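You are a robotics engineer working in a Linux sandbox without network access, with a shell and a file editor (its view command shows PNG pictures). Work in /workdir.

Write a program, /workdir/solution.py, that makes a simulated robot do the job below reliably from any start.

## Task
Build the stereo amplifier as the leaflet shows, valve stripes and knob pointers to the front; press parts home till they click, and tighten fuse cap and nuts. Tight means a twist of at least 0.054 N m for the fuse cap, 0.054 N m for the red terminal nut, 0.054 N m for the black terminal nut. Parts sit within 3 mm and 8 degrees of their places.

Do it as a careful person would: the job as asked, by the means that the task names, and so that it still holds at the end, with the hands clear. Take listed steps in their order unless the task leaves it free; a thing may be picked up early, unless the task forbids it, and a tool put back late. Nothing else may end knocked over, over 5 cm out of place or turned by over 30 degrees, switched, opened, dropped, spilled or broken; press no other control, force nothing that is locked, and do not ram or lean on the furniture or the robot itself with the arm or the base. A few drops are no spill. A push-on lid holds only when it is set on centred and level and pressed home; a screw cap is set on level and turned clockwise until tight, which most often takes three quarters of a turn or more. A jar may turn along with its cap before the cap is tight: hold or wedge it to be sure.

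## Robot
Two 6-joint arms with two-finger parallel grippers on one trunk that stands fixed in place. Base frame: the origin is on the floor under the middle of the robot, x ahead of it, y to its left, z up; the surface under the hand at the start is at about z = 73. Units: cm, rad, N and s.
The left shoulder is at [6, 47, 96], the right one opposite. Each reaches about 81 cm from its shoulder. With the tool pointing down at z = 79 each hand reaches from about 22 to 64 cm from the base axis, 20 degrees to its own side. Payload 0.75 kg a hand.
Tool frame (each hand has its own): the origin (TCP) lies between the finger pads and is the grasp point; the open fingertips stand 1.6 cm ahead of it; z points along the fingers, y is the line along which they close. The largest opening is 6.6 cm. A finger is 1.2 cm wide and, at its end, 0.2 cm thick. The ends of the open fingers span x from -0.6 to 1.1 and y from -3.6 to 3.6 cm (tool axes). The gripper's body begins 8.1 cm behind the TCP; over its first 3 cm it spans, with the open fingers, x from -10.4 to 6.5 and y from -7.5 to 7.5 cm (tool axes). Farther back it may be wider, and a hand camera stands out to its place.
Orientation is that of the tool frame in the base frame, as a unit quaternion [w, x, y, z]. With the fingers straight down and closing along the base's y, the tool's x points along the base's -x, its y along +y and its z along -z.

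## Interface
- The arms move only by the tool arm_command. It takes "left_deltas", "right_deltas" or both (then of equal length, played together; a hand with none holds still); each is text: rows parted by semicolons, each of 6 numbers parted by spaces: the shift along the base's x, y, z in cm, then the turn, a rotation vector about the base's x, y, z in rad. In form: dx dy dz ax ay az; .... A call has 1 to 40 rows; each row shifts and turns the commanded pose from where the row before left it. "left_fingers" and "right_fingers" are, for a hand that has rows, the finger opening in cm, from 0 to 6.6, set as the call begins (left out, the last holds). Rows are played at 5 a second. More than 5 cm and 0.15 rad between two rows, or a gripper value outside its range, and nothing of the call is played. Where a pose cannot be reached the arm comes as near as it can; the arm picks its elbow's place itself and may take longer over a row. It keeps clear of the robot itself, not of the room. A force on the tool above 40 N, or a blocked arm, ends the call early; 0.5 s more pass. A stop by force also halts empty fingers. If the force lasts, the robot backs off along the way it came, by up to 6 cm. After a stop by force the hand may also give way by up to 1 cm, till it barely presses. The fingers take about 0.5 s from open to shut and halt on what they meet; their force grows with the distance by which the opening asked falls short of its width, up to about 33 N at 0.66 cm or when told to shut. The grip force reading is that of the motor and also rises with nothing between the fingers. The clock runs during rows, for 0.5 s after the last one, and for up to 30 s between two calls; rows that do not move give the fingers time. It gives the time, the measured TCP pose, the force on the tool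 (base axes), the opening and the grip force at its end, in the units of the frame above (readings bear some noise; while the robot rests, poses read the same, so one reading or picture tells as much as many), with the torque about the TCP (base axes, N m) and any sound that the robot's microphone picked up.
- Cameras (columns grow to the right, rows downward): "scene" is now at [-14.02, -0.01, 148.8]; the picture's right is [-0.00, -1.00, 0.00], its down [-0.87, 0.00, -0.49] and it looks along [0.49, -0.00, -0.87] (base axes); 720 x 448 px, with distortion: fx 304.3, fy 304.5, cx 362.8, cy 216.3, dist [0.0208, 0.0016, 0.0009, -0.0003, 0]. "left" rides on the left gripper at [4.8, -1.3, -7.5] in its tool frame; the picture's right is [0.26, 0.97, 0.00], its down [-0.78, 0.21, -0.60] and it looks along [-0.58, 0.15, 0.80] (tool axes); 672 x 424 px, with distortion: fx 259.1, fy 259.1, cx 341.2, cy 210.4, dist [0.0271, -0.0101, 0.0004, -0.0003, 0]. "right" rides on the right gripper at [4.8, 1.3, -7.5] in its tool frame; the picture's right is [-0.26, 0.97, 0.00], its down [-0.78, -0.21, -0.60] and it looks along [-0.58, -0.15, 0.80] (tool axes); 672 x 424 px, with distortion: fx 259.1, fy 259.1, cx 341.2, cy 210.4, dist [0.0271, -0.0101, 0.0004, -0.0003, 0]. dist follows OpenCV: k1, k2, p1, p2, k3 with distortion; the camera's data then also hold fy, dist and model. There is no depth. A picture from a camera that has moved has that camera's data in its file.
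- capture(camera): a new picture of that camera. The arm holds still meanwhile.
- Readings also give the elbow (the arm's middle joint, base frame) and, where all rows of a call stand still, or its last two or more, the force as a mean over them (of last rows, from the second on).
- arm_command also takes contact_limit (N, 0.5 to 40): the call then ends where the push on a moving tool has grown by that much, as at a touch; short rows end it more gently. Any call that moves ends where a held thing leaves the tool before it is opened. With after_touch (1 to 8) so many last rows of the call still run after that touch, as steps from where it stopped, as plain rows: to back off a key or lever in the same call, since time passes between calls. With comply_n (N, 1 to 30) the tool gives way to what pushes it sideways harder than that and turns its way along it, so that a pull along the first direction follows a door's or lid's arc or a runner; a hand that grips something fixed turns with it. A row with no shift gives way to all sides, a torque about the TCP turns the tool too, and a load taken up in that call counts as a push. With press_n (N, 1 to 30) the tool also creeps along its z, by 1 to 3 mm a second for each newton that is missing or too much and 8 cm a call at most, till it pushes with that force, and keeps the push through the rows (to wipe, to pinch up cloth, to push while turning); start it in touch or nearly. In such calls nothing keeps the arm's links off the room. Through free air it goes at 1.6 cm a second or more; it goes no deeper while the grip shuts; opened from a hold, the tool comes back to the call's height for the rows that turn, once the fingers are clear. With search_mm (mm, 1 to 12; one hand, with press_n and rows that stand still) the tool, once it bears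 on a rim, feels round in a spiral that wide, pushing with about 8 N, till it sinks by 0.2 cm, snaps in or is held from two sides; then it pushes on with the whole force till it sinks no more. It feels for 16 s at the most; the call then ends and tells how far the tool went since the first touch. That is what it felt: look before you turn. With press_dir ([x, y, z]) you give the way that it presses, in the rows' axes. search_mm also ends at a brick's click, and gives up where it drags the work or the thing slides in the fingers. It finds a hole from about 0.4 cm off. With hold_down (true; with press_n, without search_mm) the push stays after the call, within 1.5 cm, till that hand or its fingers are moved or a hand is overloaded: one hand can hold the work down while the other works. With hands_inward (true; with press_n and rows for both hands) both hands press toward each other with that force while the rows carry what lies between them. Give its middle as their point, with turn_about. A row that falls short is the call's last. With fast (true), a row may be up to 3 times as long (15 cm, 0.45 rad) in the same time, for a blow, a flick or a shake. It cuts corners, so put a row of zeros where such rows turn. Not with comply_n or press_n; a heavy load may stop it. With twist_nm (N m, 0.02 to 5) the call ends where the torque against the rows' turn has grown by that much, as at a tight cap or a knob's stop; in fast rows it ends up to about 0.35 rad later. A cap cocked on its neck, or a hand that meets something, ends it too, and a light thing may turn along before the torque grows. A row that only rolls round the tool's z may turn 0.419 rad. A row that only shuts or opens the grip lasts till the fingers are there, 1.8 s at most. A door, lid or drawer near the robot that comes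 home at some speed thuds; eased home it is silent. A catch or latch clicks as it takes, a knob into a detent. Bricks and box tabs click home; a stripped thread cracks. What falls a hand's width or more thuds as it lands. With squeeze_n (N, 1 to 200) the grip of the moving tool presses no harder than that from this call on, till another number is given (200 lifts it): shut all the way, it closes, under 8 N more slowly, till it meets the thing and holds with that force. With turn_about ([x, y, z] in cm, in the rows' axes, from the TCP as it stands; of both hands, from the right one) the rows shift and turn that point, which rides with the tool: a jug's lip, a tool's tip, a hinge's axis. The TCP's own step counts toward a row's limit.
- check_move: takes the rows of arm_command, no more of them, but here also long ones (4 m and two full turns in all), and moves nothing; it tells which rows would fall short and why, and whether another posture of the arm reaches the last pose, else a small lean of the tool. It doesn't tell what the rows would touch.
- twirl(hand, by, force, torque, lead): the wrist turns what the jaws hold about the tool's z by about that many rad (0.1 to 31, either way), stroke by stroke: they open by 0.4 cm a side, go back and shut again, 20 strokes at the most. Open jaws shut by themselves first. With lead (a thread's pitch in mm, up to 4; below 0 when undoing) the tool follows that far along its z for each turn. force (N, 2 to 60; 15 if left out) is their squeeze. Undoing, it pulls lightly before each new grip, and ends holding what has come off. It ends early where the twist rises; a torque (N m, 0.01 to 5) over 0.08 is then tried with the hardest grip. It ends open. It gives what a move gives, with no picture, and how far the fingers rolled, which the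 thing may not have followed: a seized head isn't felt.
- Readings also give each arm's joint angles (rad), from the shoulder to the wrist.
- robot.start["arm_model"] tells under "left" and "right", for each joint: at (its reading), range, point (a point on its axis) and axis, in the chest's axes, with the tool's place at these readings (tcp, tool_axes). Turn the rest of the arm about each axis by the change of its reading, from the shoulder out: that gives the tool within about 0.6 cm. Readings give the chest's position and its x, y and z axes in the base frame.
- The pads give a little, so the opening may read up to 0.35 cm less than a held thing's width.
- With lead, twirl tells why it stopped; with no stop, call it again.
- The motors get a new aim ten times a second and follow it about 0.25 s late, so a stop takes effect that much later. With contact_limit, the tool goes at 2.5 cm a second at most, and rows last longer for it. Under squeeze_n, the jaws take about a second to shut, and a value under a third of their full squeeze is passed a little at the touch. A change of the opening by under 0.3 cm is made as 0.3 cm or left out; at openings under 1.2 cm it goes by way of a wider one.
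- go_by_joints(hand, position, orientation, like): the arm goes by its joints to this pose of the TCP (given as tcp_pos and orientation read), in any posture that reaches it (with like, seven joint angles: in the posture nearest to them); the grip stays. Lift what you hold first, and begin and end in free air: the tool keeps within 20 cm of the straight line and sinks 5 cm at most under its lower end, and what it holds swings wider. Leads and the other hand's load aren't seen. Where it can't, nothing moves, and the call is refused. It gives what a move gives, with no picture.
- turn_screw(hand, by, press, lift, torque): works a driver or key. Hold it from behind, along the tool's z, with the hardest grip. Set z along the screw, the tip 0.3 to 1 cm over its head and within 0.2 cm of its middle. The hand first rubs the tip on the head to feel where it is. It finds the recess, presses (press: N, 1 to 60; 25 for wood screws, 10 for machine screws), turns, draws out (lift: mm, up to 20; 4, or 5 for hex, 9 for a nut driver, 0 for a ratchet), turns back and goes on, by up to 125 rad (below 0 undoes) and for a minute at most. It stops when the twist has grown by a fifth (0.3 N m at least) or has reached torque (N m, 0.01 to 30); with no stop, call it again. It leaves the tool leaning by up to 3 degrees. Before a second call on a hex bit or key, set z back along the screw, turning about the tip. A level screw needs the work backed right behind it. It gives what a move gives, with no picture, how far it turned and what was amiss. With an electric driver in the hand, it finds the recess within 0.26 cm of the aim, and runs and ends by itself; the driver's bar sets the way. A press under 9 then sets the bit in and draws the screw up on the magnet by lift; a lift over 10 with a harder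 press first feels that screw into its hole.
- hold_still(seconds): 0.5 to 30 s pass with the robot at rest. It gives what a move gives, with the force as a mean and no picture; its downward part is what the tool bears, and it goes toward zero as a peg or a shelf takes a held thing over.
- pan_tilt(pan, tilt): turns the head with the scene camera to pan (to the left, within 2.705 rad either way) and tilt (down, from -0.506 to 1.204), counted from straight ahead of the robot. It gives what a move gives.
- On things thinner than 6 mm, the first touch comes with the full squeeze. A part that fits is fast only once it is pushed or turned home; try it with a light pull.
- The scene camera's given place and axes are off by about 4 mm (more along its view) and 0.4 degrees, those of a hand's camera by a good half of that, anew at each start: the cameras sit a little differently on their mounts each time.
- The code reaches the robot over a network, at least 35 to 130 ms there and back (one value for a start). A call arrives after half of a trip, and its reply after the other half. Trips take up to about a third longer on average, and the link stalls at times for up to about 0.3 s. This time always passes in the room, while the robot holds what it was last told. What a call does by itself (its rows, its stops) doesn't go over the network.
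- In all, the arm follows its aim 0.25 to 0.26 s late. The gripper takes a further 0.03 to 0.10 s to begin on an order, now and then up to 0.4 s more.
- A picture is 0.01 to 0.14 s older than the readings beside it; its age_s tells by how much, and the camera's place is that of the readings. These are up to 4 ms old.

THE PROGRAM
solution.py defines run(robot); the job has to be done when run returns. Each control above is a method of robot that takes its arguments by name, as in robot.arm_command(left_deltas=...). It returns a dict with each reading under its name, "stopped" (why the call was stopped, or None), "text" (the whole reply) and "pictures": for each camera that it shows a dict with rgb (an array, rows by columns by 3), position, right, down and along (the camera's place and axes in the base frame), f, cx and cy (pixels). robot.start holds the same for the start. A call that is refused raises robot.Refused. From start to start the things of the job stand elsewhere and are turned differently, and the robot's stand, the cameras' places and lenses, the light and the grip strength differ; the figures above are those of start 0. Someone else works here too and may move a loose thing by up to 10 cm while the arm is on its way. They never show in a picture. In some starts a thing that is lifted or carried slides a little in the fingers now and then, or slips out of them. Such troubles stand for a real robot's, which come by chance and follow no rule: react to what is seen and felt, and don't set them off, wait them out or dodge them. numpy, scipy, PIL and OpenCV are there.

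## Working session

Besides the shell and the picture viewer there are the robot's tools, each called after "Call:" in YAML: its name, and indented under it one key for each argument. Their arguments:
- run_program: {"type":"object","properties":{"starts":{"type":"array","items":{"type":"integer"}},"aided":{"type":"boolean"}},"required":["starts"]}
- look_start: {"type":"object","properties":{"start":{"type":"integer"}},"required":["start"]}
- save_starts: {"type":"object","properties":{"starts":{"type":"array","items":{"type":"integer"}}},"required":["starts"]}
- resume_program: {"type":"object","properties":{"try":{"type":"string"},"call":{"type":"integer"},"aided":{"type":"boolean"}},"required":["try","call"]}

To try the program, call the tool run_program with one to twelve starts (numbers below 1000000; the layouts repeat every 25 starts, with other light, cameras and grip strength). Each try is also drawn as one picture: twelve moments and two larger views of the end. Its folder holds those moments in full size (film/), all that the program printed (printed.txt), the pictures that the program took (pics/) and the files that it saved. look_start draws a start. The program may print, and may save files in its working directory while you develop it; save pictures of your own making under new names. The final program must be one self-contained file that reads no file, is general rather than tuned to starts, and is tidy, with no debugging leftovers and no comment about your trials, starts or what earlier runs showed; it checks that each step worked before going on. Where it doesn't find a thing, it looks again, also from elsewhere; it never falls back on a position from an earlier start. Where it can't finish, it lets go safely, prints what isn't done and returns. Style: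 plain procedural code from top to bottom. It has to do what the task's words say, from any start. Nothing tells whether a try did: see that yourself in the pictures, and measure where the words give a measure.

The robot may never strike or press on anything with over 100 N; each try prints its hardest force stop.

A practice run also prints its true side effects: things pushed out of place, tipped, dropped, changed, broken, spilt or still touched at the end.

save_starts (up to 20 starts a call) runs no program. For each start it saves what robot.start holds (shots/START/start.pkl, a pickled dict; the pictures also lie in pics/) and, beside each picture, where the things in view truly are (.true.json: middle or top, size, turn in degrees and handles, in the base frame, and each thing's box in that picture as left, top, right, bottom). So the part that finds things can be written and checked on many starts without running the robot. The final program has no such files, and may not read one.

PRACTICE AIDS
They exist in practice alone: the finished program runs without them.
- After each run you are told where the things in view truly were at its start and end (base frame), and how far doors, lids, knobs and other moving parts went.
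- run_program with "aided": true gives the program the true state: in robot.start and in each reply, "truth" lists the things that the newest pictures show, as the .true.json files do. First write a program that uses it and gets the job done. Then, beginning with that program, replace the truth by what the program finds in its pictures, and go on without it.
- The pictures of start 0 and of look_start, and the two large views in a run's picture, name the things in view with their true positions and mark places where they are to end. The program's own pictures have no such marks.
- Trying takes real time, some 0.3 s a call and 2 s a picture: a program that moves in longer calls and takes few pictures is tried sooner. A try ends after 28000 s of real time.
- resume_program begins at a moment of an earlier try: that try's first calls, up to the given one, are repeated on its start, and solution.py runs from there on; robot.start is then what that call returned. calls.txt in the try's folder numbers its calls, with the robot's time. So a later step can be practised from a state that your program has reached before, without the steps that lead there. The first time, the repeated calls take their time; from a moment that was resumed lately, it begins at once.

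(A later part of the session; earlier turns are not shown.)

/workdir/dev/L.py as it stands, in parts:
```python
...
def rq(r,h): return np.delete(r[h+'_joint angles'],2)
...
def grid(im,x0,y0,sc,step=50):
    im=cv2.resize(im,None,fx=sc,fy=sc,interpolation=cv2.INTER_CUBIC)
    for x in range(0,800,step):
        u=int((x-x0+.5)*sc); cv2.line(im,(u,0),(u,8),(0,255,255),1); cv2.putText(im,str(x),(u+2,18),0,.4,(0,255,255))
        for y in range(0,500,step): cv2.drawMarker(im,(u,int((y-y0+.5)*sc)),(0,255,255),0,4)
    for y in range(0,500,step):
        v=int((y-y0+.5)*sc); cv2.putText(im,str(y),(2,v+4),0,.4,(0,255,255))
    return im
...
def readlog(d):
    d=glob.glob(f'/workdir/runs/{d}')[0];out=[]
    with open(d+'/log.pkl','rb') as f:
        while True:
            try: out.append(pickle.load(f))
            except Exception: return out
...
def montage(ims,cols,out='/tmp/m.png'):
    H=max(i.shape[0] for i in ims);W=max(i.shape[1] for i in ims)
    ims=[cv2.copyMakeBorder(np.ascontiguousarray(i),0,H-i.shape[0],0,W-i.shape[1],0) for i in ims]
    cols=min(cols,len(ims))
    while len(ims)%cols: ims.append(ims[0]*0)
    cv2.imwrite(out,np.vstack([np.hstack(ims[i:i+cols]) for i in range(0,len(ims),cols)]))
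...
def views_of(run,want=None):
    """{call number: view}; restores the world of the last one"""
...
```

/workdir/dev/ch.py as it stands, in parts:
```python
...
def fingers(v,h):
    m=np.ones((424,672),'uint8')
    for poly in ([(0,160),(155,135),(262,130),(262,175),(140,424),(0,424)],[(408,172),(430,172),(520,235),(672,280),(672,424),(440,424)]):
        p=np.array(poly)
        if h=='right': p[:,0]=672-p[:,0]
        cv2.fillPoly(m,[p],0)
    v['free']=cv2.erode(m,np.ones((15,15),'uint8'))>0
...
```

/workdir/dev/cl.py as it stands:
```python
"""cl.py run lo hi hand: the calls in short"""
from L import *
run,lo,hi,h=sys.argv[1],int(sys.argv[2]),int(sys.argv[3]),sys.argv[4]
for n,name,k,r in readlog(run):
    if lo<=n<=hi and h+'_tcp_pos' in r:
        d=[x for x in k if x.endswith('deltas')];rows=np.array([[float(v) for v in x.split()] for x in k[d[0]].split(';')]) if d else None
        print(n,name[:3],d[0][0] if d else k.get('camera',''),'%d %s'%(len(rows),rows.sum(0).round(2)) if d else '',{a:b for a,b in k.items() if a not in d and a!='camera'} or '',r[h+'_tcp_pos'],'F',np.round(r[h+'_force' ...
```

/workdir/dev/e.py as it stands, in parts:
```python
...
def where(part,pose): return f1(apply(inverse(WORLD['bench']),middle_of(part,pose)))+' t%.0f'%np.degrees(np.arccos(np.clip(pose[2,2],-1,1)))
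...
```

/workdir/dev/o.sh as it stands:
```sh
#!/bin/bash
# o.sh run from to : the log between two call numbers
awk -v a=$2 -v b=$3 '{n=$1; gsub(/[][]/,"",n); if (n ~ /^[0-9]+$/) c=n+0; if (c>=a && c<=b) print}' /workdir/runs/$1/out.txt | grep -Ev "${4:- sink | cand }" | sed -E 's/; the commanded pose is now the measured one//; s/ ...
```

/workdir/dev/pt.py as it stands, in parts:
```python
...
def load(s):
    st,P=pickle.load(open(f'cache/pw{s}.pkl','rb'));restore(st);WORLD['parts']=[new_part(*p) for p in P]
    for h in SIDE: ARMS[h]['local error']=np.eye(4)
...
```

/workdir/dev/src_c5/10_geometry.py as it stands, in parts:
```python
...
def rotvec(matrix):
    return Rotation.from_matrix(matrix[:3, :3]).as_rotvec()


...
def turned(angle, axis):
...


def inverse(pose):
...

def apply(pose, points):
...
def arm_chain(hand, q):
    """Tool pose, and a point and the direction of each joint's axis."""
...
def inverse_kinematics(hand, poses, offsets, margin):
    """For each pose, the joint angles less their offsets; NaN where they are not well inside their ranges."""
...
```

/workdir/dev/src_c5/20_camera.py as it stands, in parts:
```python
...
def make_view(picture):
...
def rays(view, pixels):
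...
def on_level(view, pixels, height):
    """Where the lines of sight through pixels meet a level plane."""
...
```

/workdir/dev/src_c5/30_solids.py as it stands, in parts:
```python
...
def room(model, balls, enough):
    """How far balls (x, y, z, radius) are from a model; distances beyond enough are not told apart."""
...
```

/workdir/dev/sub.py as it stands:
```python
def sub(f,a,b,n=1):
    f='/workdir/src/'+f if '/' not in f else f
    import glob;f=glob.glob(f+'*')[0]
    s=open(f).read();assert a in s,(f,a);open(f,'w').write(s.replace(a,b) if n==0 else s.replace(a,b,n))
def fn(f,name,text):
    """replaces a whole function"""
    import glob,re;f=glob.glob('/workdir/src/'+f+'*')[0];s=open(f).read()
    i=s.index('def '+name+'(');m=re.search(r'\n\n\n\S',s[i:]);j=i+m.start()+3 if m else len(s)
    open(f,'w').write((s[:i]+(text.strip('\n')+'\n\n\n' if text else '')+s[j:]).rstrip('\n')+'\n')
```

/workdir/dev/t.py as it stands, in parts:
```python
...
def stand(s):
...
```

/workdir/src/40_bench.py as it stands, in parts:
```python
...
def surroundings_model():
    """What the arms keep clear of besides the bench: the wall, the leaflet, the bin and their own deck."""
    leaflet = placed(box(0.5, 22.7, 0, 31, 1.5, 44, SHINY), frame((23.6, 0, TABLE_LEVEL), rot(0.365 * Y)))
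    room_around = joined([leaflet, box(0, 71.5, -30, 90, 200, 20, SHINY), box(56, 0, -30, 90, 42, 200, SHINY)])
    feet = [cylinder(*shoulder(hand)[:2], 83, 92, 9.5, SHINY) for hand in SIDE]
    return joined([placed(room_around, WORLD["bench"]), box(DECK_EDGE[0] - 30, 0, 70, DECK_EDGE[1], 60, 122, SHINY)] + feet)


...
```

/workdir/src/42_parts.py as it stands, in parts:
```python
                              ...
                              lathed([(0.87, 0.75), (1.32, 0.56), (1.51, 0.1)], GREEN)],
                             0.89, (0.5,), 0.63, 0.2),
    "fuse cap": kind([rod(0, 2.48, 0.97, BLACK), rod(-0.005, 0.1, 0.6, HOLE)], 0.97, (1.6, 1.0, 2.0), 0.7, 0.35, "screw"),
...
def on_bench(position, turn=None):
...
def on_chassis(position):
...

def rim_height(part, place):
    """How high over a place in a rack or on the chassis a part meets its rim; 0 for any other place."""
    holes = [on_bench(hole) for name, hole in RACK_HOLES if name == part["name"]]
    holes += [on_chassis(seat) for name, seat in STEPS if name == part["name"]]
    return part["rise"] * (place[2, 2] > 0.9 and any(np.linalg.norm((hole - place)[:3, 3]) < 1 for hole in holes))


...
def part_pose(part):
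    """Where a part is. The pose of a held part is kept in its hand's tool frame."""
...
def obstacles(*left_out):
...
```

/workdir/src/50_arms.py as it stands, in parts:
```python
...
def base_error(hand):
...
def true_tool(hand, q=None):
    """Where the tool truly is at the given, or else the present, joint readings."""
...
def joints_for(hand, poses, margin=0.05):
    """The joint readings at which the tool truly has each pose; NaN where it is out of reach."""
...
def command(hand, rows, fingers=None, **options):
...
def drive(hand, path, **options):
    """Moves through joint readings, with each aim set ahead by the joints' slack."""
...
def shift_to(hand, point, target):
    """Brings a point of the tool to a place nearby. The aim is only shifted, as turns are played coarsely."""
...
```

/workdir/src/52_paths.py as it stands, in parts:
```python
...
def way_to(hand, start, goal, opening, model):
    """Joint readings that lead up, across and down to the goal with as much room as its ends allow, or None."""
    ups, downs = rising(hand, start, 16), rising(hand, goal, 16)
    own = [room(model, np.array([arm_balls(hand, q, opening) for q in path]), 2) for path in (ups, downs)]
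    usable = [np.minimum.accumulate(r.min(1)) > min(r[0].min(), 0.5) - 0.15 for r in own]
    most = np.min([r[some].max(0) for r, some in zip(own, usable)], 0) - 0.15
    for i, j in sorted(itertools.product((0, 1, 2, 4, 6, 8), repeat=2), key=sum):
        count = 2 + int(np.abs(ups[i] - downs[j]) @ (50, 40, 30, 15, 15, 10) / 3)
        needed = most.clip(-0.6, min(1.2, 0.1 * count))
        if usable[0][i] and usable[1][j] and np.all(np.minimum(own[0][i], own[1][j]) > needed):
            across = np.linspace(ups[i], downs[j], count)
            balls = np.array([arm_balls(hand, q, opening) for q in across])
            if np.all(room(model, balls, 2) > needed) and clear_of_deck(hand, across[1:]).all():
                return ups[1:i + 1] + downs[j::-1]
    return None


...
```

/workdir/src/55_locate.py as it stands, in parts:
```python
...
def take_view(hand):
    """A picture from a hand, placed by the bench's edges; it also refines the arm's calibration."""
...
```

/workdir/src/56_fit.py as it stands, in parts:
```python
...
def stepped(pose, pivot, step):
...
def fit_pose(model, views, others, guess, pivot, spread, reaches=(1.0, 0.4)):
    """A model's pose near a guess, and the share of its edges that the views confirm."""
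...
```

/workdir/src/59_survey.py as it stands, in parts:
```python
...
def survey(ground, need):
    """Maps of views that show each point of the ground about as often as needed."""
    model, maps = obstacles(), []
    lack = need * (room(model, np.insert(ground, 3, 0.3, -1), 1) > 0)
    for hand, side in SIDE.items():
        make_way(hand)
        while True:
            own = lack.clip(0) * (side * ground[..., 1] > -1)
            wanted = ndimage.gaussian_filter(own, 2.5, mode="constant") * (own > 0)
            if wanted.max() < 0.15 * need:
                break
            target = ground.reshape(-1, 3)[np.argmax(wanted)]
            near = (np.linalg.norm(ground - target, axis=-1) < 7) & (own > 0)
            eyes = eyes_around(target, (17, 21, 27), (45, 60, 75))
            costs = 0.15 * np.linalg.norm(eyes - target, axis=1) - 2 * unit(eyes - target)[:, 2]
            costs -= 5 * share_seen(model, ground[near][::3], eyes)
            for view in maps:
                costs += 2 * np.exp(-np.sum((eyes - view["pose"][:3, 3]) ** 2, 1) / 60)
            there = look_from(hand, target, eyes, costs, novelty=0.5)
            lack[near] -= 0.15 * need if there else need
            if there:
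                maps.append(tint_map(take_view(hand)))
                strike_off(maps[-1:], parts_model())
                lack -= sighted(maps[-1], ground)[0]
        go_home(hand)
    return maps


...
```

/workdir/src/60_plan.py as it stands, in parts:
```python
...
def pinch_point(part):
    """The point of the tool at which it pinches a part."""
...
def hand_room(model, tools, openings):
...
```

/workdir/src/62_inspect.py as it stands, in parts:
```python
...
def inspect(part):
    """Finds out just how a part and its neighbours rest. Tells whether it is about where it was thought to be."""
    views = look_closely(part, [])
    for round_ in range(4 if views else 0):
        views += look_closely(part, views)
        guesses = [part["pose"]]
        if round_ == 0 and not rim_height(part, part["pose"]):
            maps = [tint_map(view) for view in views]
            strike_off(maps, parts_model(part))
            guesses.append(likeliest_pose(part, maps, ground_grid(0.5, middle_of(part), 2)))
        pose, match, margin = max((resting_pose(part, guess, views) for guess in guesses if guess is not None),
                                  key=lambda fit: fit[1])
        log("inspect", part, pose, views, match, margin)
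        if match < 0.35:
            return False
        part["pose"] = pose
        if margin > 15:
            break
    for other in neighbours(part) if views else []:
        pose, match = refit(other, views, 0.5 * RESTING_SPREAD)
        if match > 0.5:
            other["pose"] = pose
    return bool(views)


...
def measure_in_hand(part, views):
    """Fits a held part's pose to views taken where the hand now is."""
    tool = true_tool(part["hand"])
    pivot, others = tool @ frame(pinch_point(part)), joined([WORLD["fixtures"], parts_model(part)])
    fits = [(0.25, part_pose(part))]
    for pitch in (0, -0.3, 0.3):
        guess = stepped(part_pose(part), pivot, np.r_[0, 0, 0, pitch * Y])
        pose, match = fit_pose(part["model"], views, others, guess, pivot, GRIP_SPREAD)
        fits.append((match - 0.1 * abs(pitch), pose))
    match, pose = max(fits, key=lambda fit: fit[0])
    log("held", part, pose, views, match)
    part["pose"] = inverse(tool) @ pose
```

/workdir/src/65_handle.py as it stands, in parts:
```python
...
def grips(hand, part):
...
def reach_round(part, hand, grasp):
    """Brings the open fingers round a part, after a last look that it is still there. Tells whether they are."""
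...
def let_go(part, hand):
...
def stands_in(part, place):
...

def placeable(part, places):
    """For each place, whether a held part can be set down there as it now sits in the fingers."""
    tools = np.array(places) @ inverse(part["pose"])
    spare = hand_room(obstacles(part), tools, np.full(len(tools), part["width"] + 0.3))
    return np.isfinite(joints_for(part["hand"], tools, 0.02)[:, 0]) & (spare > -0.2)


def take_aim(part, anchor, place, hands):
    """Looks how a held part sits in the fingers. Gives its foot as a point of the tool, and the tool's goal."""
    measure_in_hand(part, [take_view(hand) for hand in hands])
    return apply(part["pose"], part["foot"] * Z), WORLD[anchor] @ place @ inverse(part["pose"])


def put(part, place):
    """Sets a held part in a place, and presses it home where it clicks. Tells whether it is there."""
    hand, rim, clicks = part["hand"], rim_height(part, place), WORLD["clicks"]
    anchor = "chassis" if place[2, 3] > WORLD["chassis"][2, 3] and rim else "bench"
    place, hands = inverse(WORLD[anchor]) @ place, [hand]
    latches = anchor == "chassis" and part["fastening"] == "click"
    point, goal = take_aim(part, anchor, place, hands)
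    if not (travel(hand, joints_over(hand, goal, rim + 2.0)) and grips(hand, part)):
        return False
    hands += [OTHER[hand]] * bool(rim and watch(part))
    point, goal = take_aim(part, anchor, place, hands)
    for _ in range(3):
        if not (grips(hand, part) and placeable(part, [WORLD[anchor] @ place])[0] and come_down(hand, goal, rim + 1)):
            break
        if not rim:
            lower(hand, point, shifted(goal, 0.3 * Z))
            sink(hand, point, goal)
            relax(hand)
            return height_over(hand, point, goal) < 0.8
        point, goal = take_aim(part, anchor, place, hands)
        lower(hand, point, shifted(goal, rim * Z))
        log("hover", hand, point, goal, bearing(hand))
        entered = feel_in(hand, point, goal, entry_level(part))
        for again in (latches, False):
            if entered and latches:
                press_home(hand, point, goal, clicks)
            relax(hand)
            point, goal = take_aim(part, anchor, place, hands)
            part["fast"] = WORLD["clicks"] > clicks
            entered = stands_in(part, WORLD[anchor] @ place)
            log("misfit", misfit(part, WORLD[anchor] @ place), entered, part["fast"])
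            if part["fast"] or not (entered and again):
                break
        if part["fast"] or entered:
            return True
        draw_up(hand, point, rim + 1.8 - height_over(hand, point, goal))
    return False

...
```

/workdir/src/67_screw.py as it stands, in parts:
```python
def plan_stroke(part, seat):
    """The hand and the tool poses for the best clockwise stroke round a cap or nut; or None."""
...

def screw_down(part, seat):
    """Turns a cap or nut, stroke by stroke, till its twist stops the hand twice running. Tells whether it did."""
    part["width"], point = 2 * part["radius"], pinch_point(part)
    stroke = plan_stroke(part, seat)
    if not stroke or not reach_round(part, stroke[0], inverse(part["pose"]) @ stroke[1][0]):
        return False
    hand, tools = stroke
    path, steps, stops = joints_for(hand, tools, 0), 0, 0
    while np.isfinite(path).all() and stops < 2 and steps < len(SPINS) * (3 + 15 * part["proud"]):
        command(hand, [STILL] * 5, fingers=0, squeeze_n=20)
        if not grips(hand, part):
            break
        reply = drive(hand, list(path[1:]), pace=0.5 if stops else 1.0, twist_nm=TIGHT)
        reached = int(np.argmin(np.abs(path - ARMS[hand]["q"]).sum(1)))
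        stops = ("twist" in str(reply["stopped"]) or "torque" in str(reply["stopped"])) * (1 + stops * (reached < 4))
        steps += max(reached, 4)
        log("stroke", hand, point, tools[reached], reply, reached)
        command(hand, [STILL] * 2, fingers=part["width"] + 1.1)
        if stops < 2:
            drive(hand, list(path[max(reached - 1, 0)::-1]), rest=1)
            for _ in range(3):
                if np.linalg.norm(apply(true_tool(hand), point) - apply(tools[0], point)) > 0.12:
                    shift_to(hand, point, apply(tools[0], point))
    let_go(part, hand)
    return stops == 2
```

View /tmp/m.png

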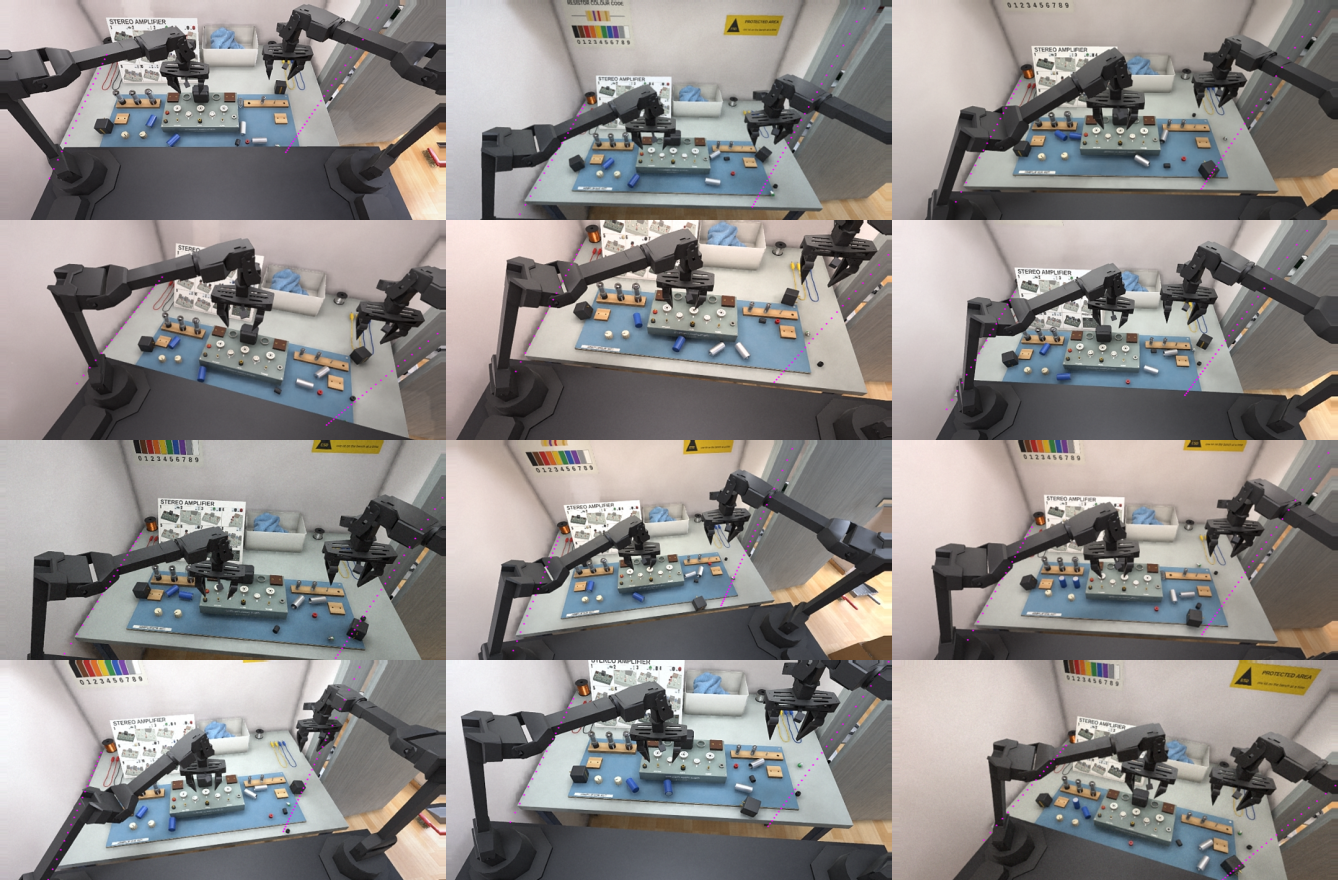

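```bash
cd /workdir/dev && rm -f /tmp/m.png; python3 - <<'EOF'
from t import *
V=views_of('020_start5',(81,107));b=WORLD['bench'][:3,3]
for v in V.values(): print(v['pose'][:3,3]-b)
ims=[]
for s in (0,8):
    st=pickle.load(open(f'/workdir/shots/{s}/start.pkl','rb'));v=make_view(st['pictures']['scene']);print(v['pose'][:3,3]-stand(s))
    ims.append(grid(v['image'][:300,450:,::-1].astype('u1'),450,0,1.7))
g=(255*(V[107]['image']/255)**.6).astype('u1')
ims.append(grid(g[124:,170:520,::-1],170,124,1.5))
montage(ims,3)
EOF
```

```text
[  8.272 -59.383   9.034]
[ -3.086 -61.317   8.914]
[-52.42 -10.01  69.6 ]
[-61.45  -1.17  70.85]
```

View /tmp/m.png

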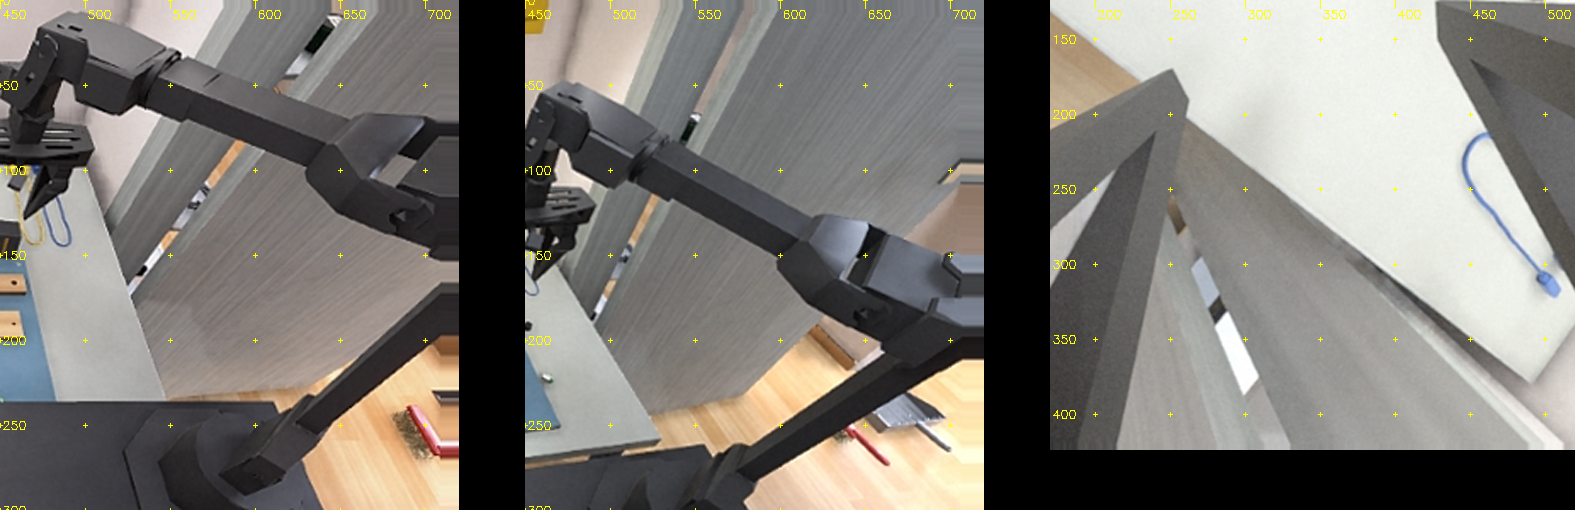

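```bash
cd /workdir/dev && rm -f /tmp/m.png; python3 - <<'EOF'
from t import *
V=views_of('020_start5',(81,107));b=WORLD['bench'][:3,3]
def sh(v,o,P):
    e=v['pose'][:3,3]-o
    for p in P:
        d=rays(v,np.array(p,float));print('  ',p,'x at y=-63,-66,-70,-78:',np.round([e[0]+(y-e[1])*d[0]/d[1] for y in (-63,-66,-70,-78)],1),'floor',(on_level(v,np.array(p,float),0)-o).round()[:2])
print(107);sh(V[107],b,[(290,420),(325,420),(490,420),(230,420)])
print(81);sh(V[81],b,[(430,420),(300,400),(172,187),(100,350)])
for s,P in ((0,[(530,185),(625,75),(650,15),(525,165),(510,135),(600,10),(580,10),(550,233),(630,226),(690,165)]),(8,[(490,195),(595,50),(550,70),(530,10),(530,243),(580,235),(620,193)])):
    st=pickle.load(open(f'/workdir/shots/{s}/start.pkl','rb'));v=make_view(st['pictures']['scene']);print(s);sh(v,stand(s),P)
for n,name,k,r in readlog('020_start5'):
    if n in (82,86,90,94,98,102,103,106) and name=='arm_command':
        T,P,A=arm_chain('right',rq(r,'right')+ARMS['right']['errors'][:6]);print(n,apply(base_error('right'),P[3])-b)
EOF
```

```text
107
   (290, 420) x at y=-63,-66,-70,-78: [-0.7  3.6  9.4 20.9] floor [ 118. -146.]
   (325, 420) x at y=-63,-66,-70,-78: [-0.1  5.4 12.6 27. ] floor [ 143. -143.]
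   (490, 420) x at y=-63,-66,-70,-78: [ 12.8  41.1  78.8 154.3] floor [ 419. -106.]
   (230, 420) x at y=-63,-66,-70,-78: [-1.4  1.6  5.5 13.5] floor [  85. -150.]
81
   (430, 420) x at y=-63,-66,-70,-78: [23.5 36.2 53.1 86.9] floor [ 275. -123.]
   (300, 400) x at y=-63,-66,-70,-78: [14.1 18.9 25.3 38.2] floor [ 125. -132.]
   (172, 187) x at y=-63,-66,-70,-78: [10.1 11.6 13.7 17.8] floor [ 18. -78.]
   (100, 350) x at y=-63,-66,-70,-78: [ 9.6 10.6 12.1 15. ] floor [  34. -131.]
0
   (530, 185) x at y=-63,-66,-70,-78: [ 3.3  6.4 10.6 19. ] floor [  53. -110.]
   (625, 75) x at y=-63,-66,-70,-78: [ 2.4  5.5  9.6 17.9] floor [ 155. -211.]
   (650, 15) x at y=-63,-66,-70,-78: [ 7.2 10.5 15.  24. ] floor [ 239. -269.]
   (525, 165) x at y=-63,-66,-70,-78: [10.6 14.2 18.9 28.5] floor [  68. -111.]
   (510, 135) x at y=-63,-66,-70,-78: [26.3 30.8 36.7 48.6] floor [  93. -108.]
   (600, 10) x at y=-63,-66,-70,-78: [20.7 24.8 30.3 41.3] floor [ 247. -227.]
   (580, 10) x at y=-63,-66,-70,-78: [27.4 31.9 37.9 49.9] floor [ 247. -209.]
   (550, 233) x at y=-63,-66,-70,-78: [-14.4 -12.3  -9.4  -3.6] floor [  21. -112.]
   (630, 226) x at y=-63,-66,-70,-78: [-24.6 -23.  -20.9 -16.7] floor [  25. -158.]
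   (690, 165) x at y=-63,-66,-70,-78: [-21.1 -19.4 -17.  -12.3] floor [  68. -214.]
8
   (490, 195) x at y=-63,-66,-70,-78: [ 6.9 10.3 14.7 23.5] floor [  66. -117.]
   (595, 50) x at y=-63,-66,-70,-78: [-1.8  1.1  5.  12.7] floor [ 302. -378.]
   (550, 70) x at y=-63,-66,-70,-78: [ 8.1 11.5 16.  25. ] floor [ 254. -282.]
   (530, 10) x at y=-63,-66,-70,-78: [26.2 30.4 36.1 47.4] floor [ 483. -385.]
   (530, 243) x at y=-63,-66,-70,-78: [-19.2 -17.2 -14.4  -9. ] floor [  22. -123.]
   (580, 235) x at y=-63,-66,-70,-78: [-28.5 -26.9 -24.7 -20.5] floor [  23. -159.]
   (620, 193) x at y=-63,-66,-70,-78: [-28.  -26.4 -24.2 -19.9] floor [  53. -213.]
82 [ 11.077 -68.932  22.132]
86 [ 11.469 -68.588  28.317]
90 [ 11.97  -68.546  34.048]
94 [ 12.988 -68.245  38.451]
98 [ 13.332 -68.007  44.   ]
102 [ 14.328 -66.549  47.387]
103 [ 12.511 -66.097  50.145]
106 [ -0.841 -70.71   18.294]
```

```bash
cd /workdir/dev && ./o.sh 020_start19 457 506 " cand "; python3 cl.py 020_start19 486 501 left;  python3 - <<'EOF'
from t import *
for n,name,k,r in readlog('020_start19'):
    if 485<=n<=506 and r.get('truth'): print(n,r.get('t'),[x['centre'] for x in r['truth'] if 'red' in x['name']])
log=readlog('020_start5');V=views_of('020_start5',(192,))
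f=[e[2] for e in log if e[1]=='fit' and e[0]==192][0];p=WORLD['parts'][f['index']];p['width']=1.94;p['pose']=inverse(true_tool('right'))@f['pose']
yaw=rotvec(f['pose'])[2];print(ARMS['right']['q'])
for s in (-2,-1,0,1,2):
    T=on_chassis(STEPS[1][1])@turned(yaw+s*.26,Z)@inverse(p['pose']);print(s,inverse_kinematics('right',inverse(base_error('right'))@T,ARMS['right']['errors'][:6],-.3),joints_for('right',T,.02)[0],hand_room(obstacles(p),T[None],np.array([2.24])))
EOF
```

```text
  457 grip [-0.05 0.01 -0.06] 1.64
  461 held [461] [0.51] d [0.1 -0.2 -0.7] [0 -1 -0] [0.46]
  463 held [463] [0.38] d [0.1 0.1 -0.3] [0 -1 -0] [0.60]
    471 sink [0.5 -0.1 3.3] [-0.2 0.4 0.1] 0 F [1 4 0]
    472 sink [0.7 0.6 3.5] [-0.0 0.4 0.1] 1 F [1 3 1]
    473 sink [0.7 0.5 2.0] [0.1 0.3 0.2] 2 F [1 2 2]
    474 sink [0.8 0.9 0.1] [0.1 0.3 0.2] 3 F [2 4 3]
    475 sink [0.7 0.3 -1.0] [0.2 0.3 0.3] 9 F [1 5 9]
  487 inspect [485, 487] [0.61 0.71] d [0.4 0.1 0.9] [0 -0 150] [0.67 29.19] [-16.1 4.5 -4.4] t0 TRUE [-16.1 4.5 -4.4] yaw 1.0 tilt 0
  487 plan left pitch 0 h 0.7 w 1.76 last 0.8
  489 before [489] [0.43] d [2.3 2.2 0.0] [-0 0 0] [0.06]
  493 inspect [491, 493] [0.59 0.71] d [7.1 12.5 0.1] [1 -0 -0] [0.66 32.18] [-15.4 5.8 -4.4] t1 TRUE [-15.4 5.8 -4.4] yaw -5.0 tilt 0
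  493 plan left pitch 0 h 0.7 w 1.76 last 1.4
  495 before [495] [0.48] d [-0.1 0.9 -0.0] [0 0 0] [0.04]
  499 inspect [497, 499] [0.61 0.50] d [3.5 5.9 -0.2] [-1 2 0] [0.65 36.13] [-15.1 6.4 -4.4] t1 TRUE [-15.1 6.4 -4.4] yaw -10.0 tilt 0
  499 plan left pitch 0 h 0.7 w 1.76 last 1.4
  501 before [501] [0.54] d [0.3 -0.1 0.0] [0 0 -0] [0.64]
    506 hover [0.3 0.3 -0.1] [0.5 0.3 0.1] 3 F [-3 5 2]
486 arm l 36 [-1.35 -2.54  1.09 -1.18  0.01 -3.88] {'left_fingers': 6.6} [31.23, 3.94, 78.76] F [ 1. -1.  3.] T [0.08, 0.15, -0.11] 6.6 
488 arm l 19 [ 0.89  0.03 -0.2   0.76  0.01  1.86] {'left_fingers': 3.26} [32.3, 4.07, 78.52] F [ 2. -2.  2.] T [0.15, 0.17, -0.02] 3.24 
490 arm l 20 [ 0.01  3.01 -1.01  0.06 -0.11  2.11] {'left_fingers': 6.6} [32.16, 7.1, 77.43] F [ 1. -2.  2.] T [0.18, 0.15, 0.02] 6.6 
492 arm l 37 [-0.92 -3.05  1.46 -1.19 -0.   -3.88] {'left_fingers': 6.6} [31.13, 3.95, 78.99] F [ 1. -2.  3.] T [0.13, 0.12, -0.12] 6.6 
494 arm l 19 [ 1.62  1.27 -0.38  0.76 -0.01  1.86] {'left_fingers': 3.26} [32.81, 5.3, 78.52] F [ 1. -2.  3.] T [0.13, 0.04, 0.01] 3.3 
496 arm l 10 [ 0.88  0.01 -0.6  -0.04 -0.5   0.52] {'left_fingers': 6.6} [33.83, 5.47, 77.92] F [ 1. -1.  2.] T [0.17, 0.02, 0.13] 6.6 
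498 arm l 23 [-0.92 -1.01  1.08 -0.44  0.63 -1.88] {'left_fingers': 6.6} [32.77, 4.13, 78.88] F [ 3. -3.  2.] T [0.11, 0.16, -0.12] 6.6 
500 arm l 17 [ 0.45  1.59 -0.36  0.66  0.03  1.35] {'left_fingers': 3.26} [33.36, 5.9, 78.66] F [ 1. -2.  3.] T [0.15, 0.15, 0.05] 3.3 
485 None [[32.3, 4.5, 74.8]]
486 840.4 [[32.3, 4.5, 74.8]]
487 None [[32.3, 4.5, 74.8]]
488 846.5 [[33.0, 5.8, 74.8]]
489 None [[33.0, 5.8, 74.8]]
490 851.4 [[33.0, 5.8, 74.8]]
491 None [[33.0, 5.8, 74.8]]
492 859.7 [[33.0, 5.8, 74.8]]
493 None [[33.0, 5.8, 74.8]]
494 865.6 [[33.3, 6.4, 74.8]]
495 None [[33.3, 6.4, 74.8]]
496 868.5 [[33.3, 6.4, 74.8]]
497 None [[33.3, 6.4, 74.8]]
498 874.2 [[33.3, 6.4, 74.8]]
499 None [[33.3, 6.4, 74.8]]
500 880.2 [[33.3, 6.4, 74.8]]
501 None [[33.3, 6.4, 74.8]]
502 881.5 [[33.3, 6.4, 74.8]]
503 882.5 [[33.3, 6.4, 74.8]]
504 883.4 [[33.3, 6.4, 74.8]]
505 884.4 [[33.3, 6.4, 74.8]]
506 885.3 [[33.3, 6.4, 74.8]]
[ 1.204  0.679  1.705 -2.768  0.352 -0.428]
-2 [ 1.398  0.874  1.482 -1.808  0.794 -0.962] nan [-1.815]
-1 [ 1.314  0.799  1.652 -2.275  0.623 -0.683] nan [0.32]
0 [ 1.204  0.765  1.733 -2.89   0.533 -0.295] nan [0.346]
1 [1.086 0.768 1.725 2.716 0.541 0.143] 1.0855737458971053 [-2.246]
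2 [0.98  0.809 1.627 2.121 0.646 0.517] 0.9795453781746906 [-3.127]
```

```bash
cd /workdir/dev && python3 - <<'EOF'
from t import *
for run,nm,lo,hi in (('020_start5','fuse cap',276,292),('020_start5','red',510,526),('020_start19','fuse cap',333,348),('020_start19','red',599,610),('014_start12','fuse cap',172,174),('014_start12','fuse cap',240,248),('014_start5','fuse cap',223,225),('014_start5','fuse cap',270,277)):
    print(run,nm,[(n,x['yaw'],r['left_torque' if run!='014_start12' else 'right_torque'][2],round(rq(r,'left')[5]*57.3),'S' if r['stopped'] else '') for n,name,k,r in readlog(run) if lo<=n<=hi and name=='arm_command' for x in r.get('truth',[]) if nm in x['name']])
for n,name,k,r in readlog('020_start5'):
    if n==287 and name=='arm_command': print([x for x in r['truth'] if x['name']=='fuse cap']);print(r['text'])
EOF
```

```text
020_start5 fuse cap [(276, -129.0, 0.08, -123, ''), (277, -129.0, 0.02, -123, ''), (278, -129.0, -0.05, 116, ''), (279, -129.0, -0.03, 116, ''), (280, -129.0, -0.06, 116, ''), (281, -129.0, 0.09, 116, ''), (282, -136.0, -0.11, 107, 'S'), (283, -136.0, 0.01, 108, ''), (284, -136.0, -0.01, 116, ''), (285, -136.0, 0.0, 116, ''), (286, -136.0, -0.07, 116, ''), (287, -136.0, -0.14, 115, 'S'), (288, -136.0, -0.06, 116, ''), (289, -136.0, 0.0, 116, ''), (290, -136.0, -0.01, 116, ''), (291, -136.0, -0.01, 116, ''), (292, -136.0, -0.01, 116, '')]
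020_start5 red [(510, -16.0, 0.06, -112, ''), (511, -16.0, 0.01, -113, ''), (512, -16.0, -0.03, 126, ''), (513, -16.0, 0.01, 126, ''), (514, -16.0, 0.02, 126, ''), (515, -50.0, 0.0, 91, 'S'), (516, -50.0, -0.01, 91, ''), (517, -50.0, -0.04, 125, ''), (518, -50.0, 0.0, 125, ''), (519, -50.0, -0.05, 126, ''), (520, -50.0, -0.01, 126, ''), (521, -50.0, -0.01, 126, ''), (522, -50.0, -0.16, 125, 'S'), (523, -50.0, -0.04, 125, ''), (524, -50.0, 0.03, 125, ''), (525, -50.0, 0.03, 125, ''), (526, -50.0, 0.04, 125, '')]
020_start19 fuse cap [(333, -50.0, -0.07, 75, ''), (334, -50.0, 0.01, 75, ''), (335, -50.0, 0.02, 75, ''), (336, -161.0, 0.16, -62, ''), (337, -160.0, 0.05, -62, ''), (338, -160.0, -0.03, 75, ''), (339, -160.0, -0.04, 75, ''), (340, -164.0, -0.11, 57, 'S'), (341, -164.0, -0.08, 57, ''), (342, -164.0, -0.03, 75, ''), (343, -164.0, -0.02, 75, ''), (344, -164.0, -0.11, 76, ''), (345, -164.0, -0.2, 72, 'S'), (346, -164.0, -0.05, 72, ''), (347, -164.0, -0.03, 72, ''), (348, -164.0, -0.02, 72, '')]
020_start19 red [(599, 96.0, 0.04, 127, ''), (600, 96.0, 0.03, 127, ''), (601, 96.0, 0.01, 127, ''), (602, 19.0, -0.11, 32, 'S'), (603, 19.0, -0.04, 33, ''), (604, 19.0, -0.01, 127, ''), (605, 19.0, 0.02, 127, ''), (606, 20.0, -0.05, 127, ''), (607, 20.0, -0.08, 123, 'S'), (608, 20.0, -0.04, 123, ''), (609, 20.0, -0.01, 123, ''), (610, 20.0, 0.02, 123, '')]
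014_start12 fuse cap [(172, -91.0, -0.08, 91, ''), (174, -91.0, -0.01, 24, '')]
014_start12 fuse cap [(240, -42.0, -0.08, 24, ''), (241, -42.0, -0.06, 24, ''), (242, -42.0, 0.09, 24, ''), (243, -72.0, 0.01, 24, ''), (244, -93.0, 0.26, 24, ''), (245, -93.0, 0.06, 24, ''), (246, -93.0, 0.01, 24, ''), (247, -93.0, -0.13, 24, '')]
014_start5 fuse cap []
014_start5 fuse cap []
[{'name': 'fuse cap', 'centre': [32.0, 10.0, 81.6], 'size': [2.0, 2.0, 2.5], 'yaw': -136.0, 'tilt': 0, 'foot_top_z': [80.3, 82.8]}]
t: 567.0
left_tcp_pos: [31.96, 10.18, 83.21]
left_orientation: [-0.019, -0.522, 0.853, -0.016]
left_force: [0.3, -0.4, -0.4]
left_torque: [-0.1, -0.13, -0.14]
left_opening: 1.91
left_grasp_force: 18.6
left_joint angles: [0.939, 0.49, 0.0, 1.662, 0.049, 0.96, 2.009]
left_elbow: [17.39, 31.39, 119.7]
right_tcp_pos: [25.97, -38.07, 104.79]
right_orientation: [0.003, -0.001, 1.0, -0.002]
right_force: [0.5, 1.1, -0.4]
right_torque: [-0.02, -0.03, 0.0]
right_opening: 3.49
right_grasp_force: 0.1
right_joint angles: [0.424, -0.468, 0.0, 2.061, -0.005, 1.543, 0.422]
right_elbow: [-1.49, -50.39, 125.48]
left joints allow a turn about the tool's z of: [5.061, -1.047]
chest position: [-0.0, -0.0, 95.99]
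chest axes: [[1.0, 0.0, 0.0], [0.0, 1.0, 0.0], [0.0, 0.0, 1.0]]
head pan, tilt: [0.0, 0.901]
stops so far: 12, the hardest at 58 N
stopped in row 3 (left hand): the torque grew by the amount asked; the commanded pose is now the measured one
```

```bash
cd /workdir/dev && python3 - <<'EOF'
from sub import *
sub('59','lack = need * (room(model, np.insert(ground, 3, 0.3, -1), 1) > 0)','lack = np.where(room(model, np.insert(ground, 3, 0.3, -1), 1) > 0, need, 0.0)')
sub('40','the wall, the leaflet, the bin and their own deck','the leaflet, the wall, the bin, the shelves, their own deck')
sub('40','box(56, 0, -30, 90, 42, 200, SHINY)])','box(56, 0, -30, 90, 42, 200, SHINY),\n                          box(43, -97, -30, 90, 60, 60, SHINY)])')
sub('52','for q in path]), 2) for path','for q in path]), 3) for path')
sub('52','min(1.2, 0.1 * count)','min(2.5, 0.15 * count)')
sub('52','room(model, balls, 2) > needed','room(model, balls, 3) > needed')
fn('42','rim_height','''
def hole_at(part, pose):
    """The hole of a rack or the seat that a part would stand in at a pose, or None."""
    holes = [on_bench(hole) for name, hole in RACK_HOLES if name == part["name"]]
    holes += [on_chassis(seat) for name, seat in STEPS if name == part["name"]]
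    return next((hole for hole in holes if pose[2, 2] > 0.9 and np.linalg.norm((hole - pose)[:3, 3]) < 1), None)


def rim_height(part, pose):
    return 0 if hole_at(part, pose) is None else part["rise"]
''')
sub('62','''        guesses = [part["pose"]]
        if round_ == 0 and not rim_height(part, part["pose"]):
''','''        guesses = [part["pose"], hole_at(part, part["pose"])]
        if round_ == 0 and guesses[1] is None:
''')
sub('62','''    for pitch in (0, -0.3, 0.3):
        guess = stepped(part_pose(part), pivot, np.r_[0, 0, 0, pitch * Y])
        pose, match = fit_pose(part["model"], views, others, guess, pivot, GRIP_SPREAD)
        fits.append((match - 0.1 * abs(pitch), pose))
''','''    for pitch, share, doubt in ((0, 0.4, 0), (0, 1, 0.02), (-0.3, 1, 0.07), (0.3, 1, 0.07)):
        guess = stepped(part_pose(part), pivot, np.r_[0, 0, 0, pitch * Y])
        pose, match = fit_pose(part["model"], views, others, guess, pivot, share * GRIP_SPREAD)
        fits.append((match - doubt, pose))
''')
sub('42','0.89, (0.5,), 0.63','0.89, (0.68,), 0.63')
fn('65','placeable','''
def placeable(part, places):
    """For each place, whether a held part can be set down there as it now sits in the fingers."""
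    tools = np.array(places) @ inverse(part["pose"])
    spare = hand_room(obstacles(part), tools, np.full(len(tools), part["width"] + 0.3))
    return np.isfinite(joints_for(part["hand"], tools, 0.02)[:, 0]) & (spare > -0.2)
''')
fn('65','take_aim','''
def take_aim(part, anchor, place, hands):
    """Looks how a held part sits in the fingers. Gives its foot as a point of the tool, the tool's goal,
    if need be with the part a little turned or tilted, and whether the hand can get there."""
    measure_in_hand(part, [take_view(hand) for hand in hands])
    places = [WORLD[anchor] @ place @ turned(spin, Z) @ turned(tilt, part["pose"][1, :3])
              for tilt in (0, 0.035, -0.035, 0.07, -0.07)
              for spin in ((0, 0.1, -0.1, 0.2, -0.2) if part["symmetry"] > 2 else (0,))]
    possible = placeable(part, places)
    return apply(part["pose"], part["foot"] * Z), places[np.argmax(possible)] @ inverse(part["pose"]), possible.any()
''')
sub('65','point, goal = take_aim','point, goal, possible = take_aim',0)
sub('65','placeable(part, [WORLD[anchor] @ place])[0] and','possible and')
sub('65','entered = stands_in(part, WORLD[anchor] @ place)','entered = stands_in(part, WORLD[anchor] @ place) or (entered and not latches)')
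fn('67','screw_down','''
def screw_down(part, seat):
    """Turns a cap or nut, stroke by stroke, till its twist stops the hand twice running. Tells whether it did.
    Such a stop jerks the hand back, so a last short stroke follows, in which the fingers slip."""
    part["width"], point = 2 * part["radius"], pinch_point(part)
    stroke = plan_stroke(part, seat)
    if not stroke or not reach_round(part, stroke[0], inverse(part["pose"]) @ stroke[1][0]):
        return False
    hand, tools = stroke
    path, steps, stops = joints_for(hand, tools, 0), 0, 0
    while np.isfinite(path).all() and steps < len(SPINS) * (3 + 15 * part["proud"]):
        command(hand, [STILL] * 5, fingers=0, squeeze_n=20)
        if not grips(hand, part):
            break
        if stops == 2:
            reply = drive(hand, list(path[1:3]), pace=0.5)
            log("stroke", hand, point, tools[2], reply, -1)
            break
        reply = drive(hand, list(path[1:]), pace=0.5 if stops else 1.0, twist_nm=TIGHT)
        reached = int(np.argmin(np.abs(path - ARMS[hand]["q"]).sum(1)))
        stops = ("torque" in str(reply["stopped"])) * (1 + stops * (reached < 2))
        steps += max(reached, 4)
        log("stroke", hand, point, tools[reached], reply, reached)
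        command(hand, [STILL] * 2, fingers=part["width"] + 1.1)
        drive(hand, list(path[max(reached - 1, 0)::-1]), rest=1)
        for _ in range(3):
            if np.linalg.norm(apply(true_tool(hand), point) - apply(tools[0], point)) > 0.12:
                shift_to(hand, point, apply(tools[0], point))
    let_go(part, hand)
    return stops == 2
''')
EOF
cat > /workdir/solution.py <<'EOF'
import sys; sys.path.insert(0,'/workdir/dev')
import e
run=e.run
EOF
python3 -c "import e"
```

```text
(no output)
```

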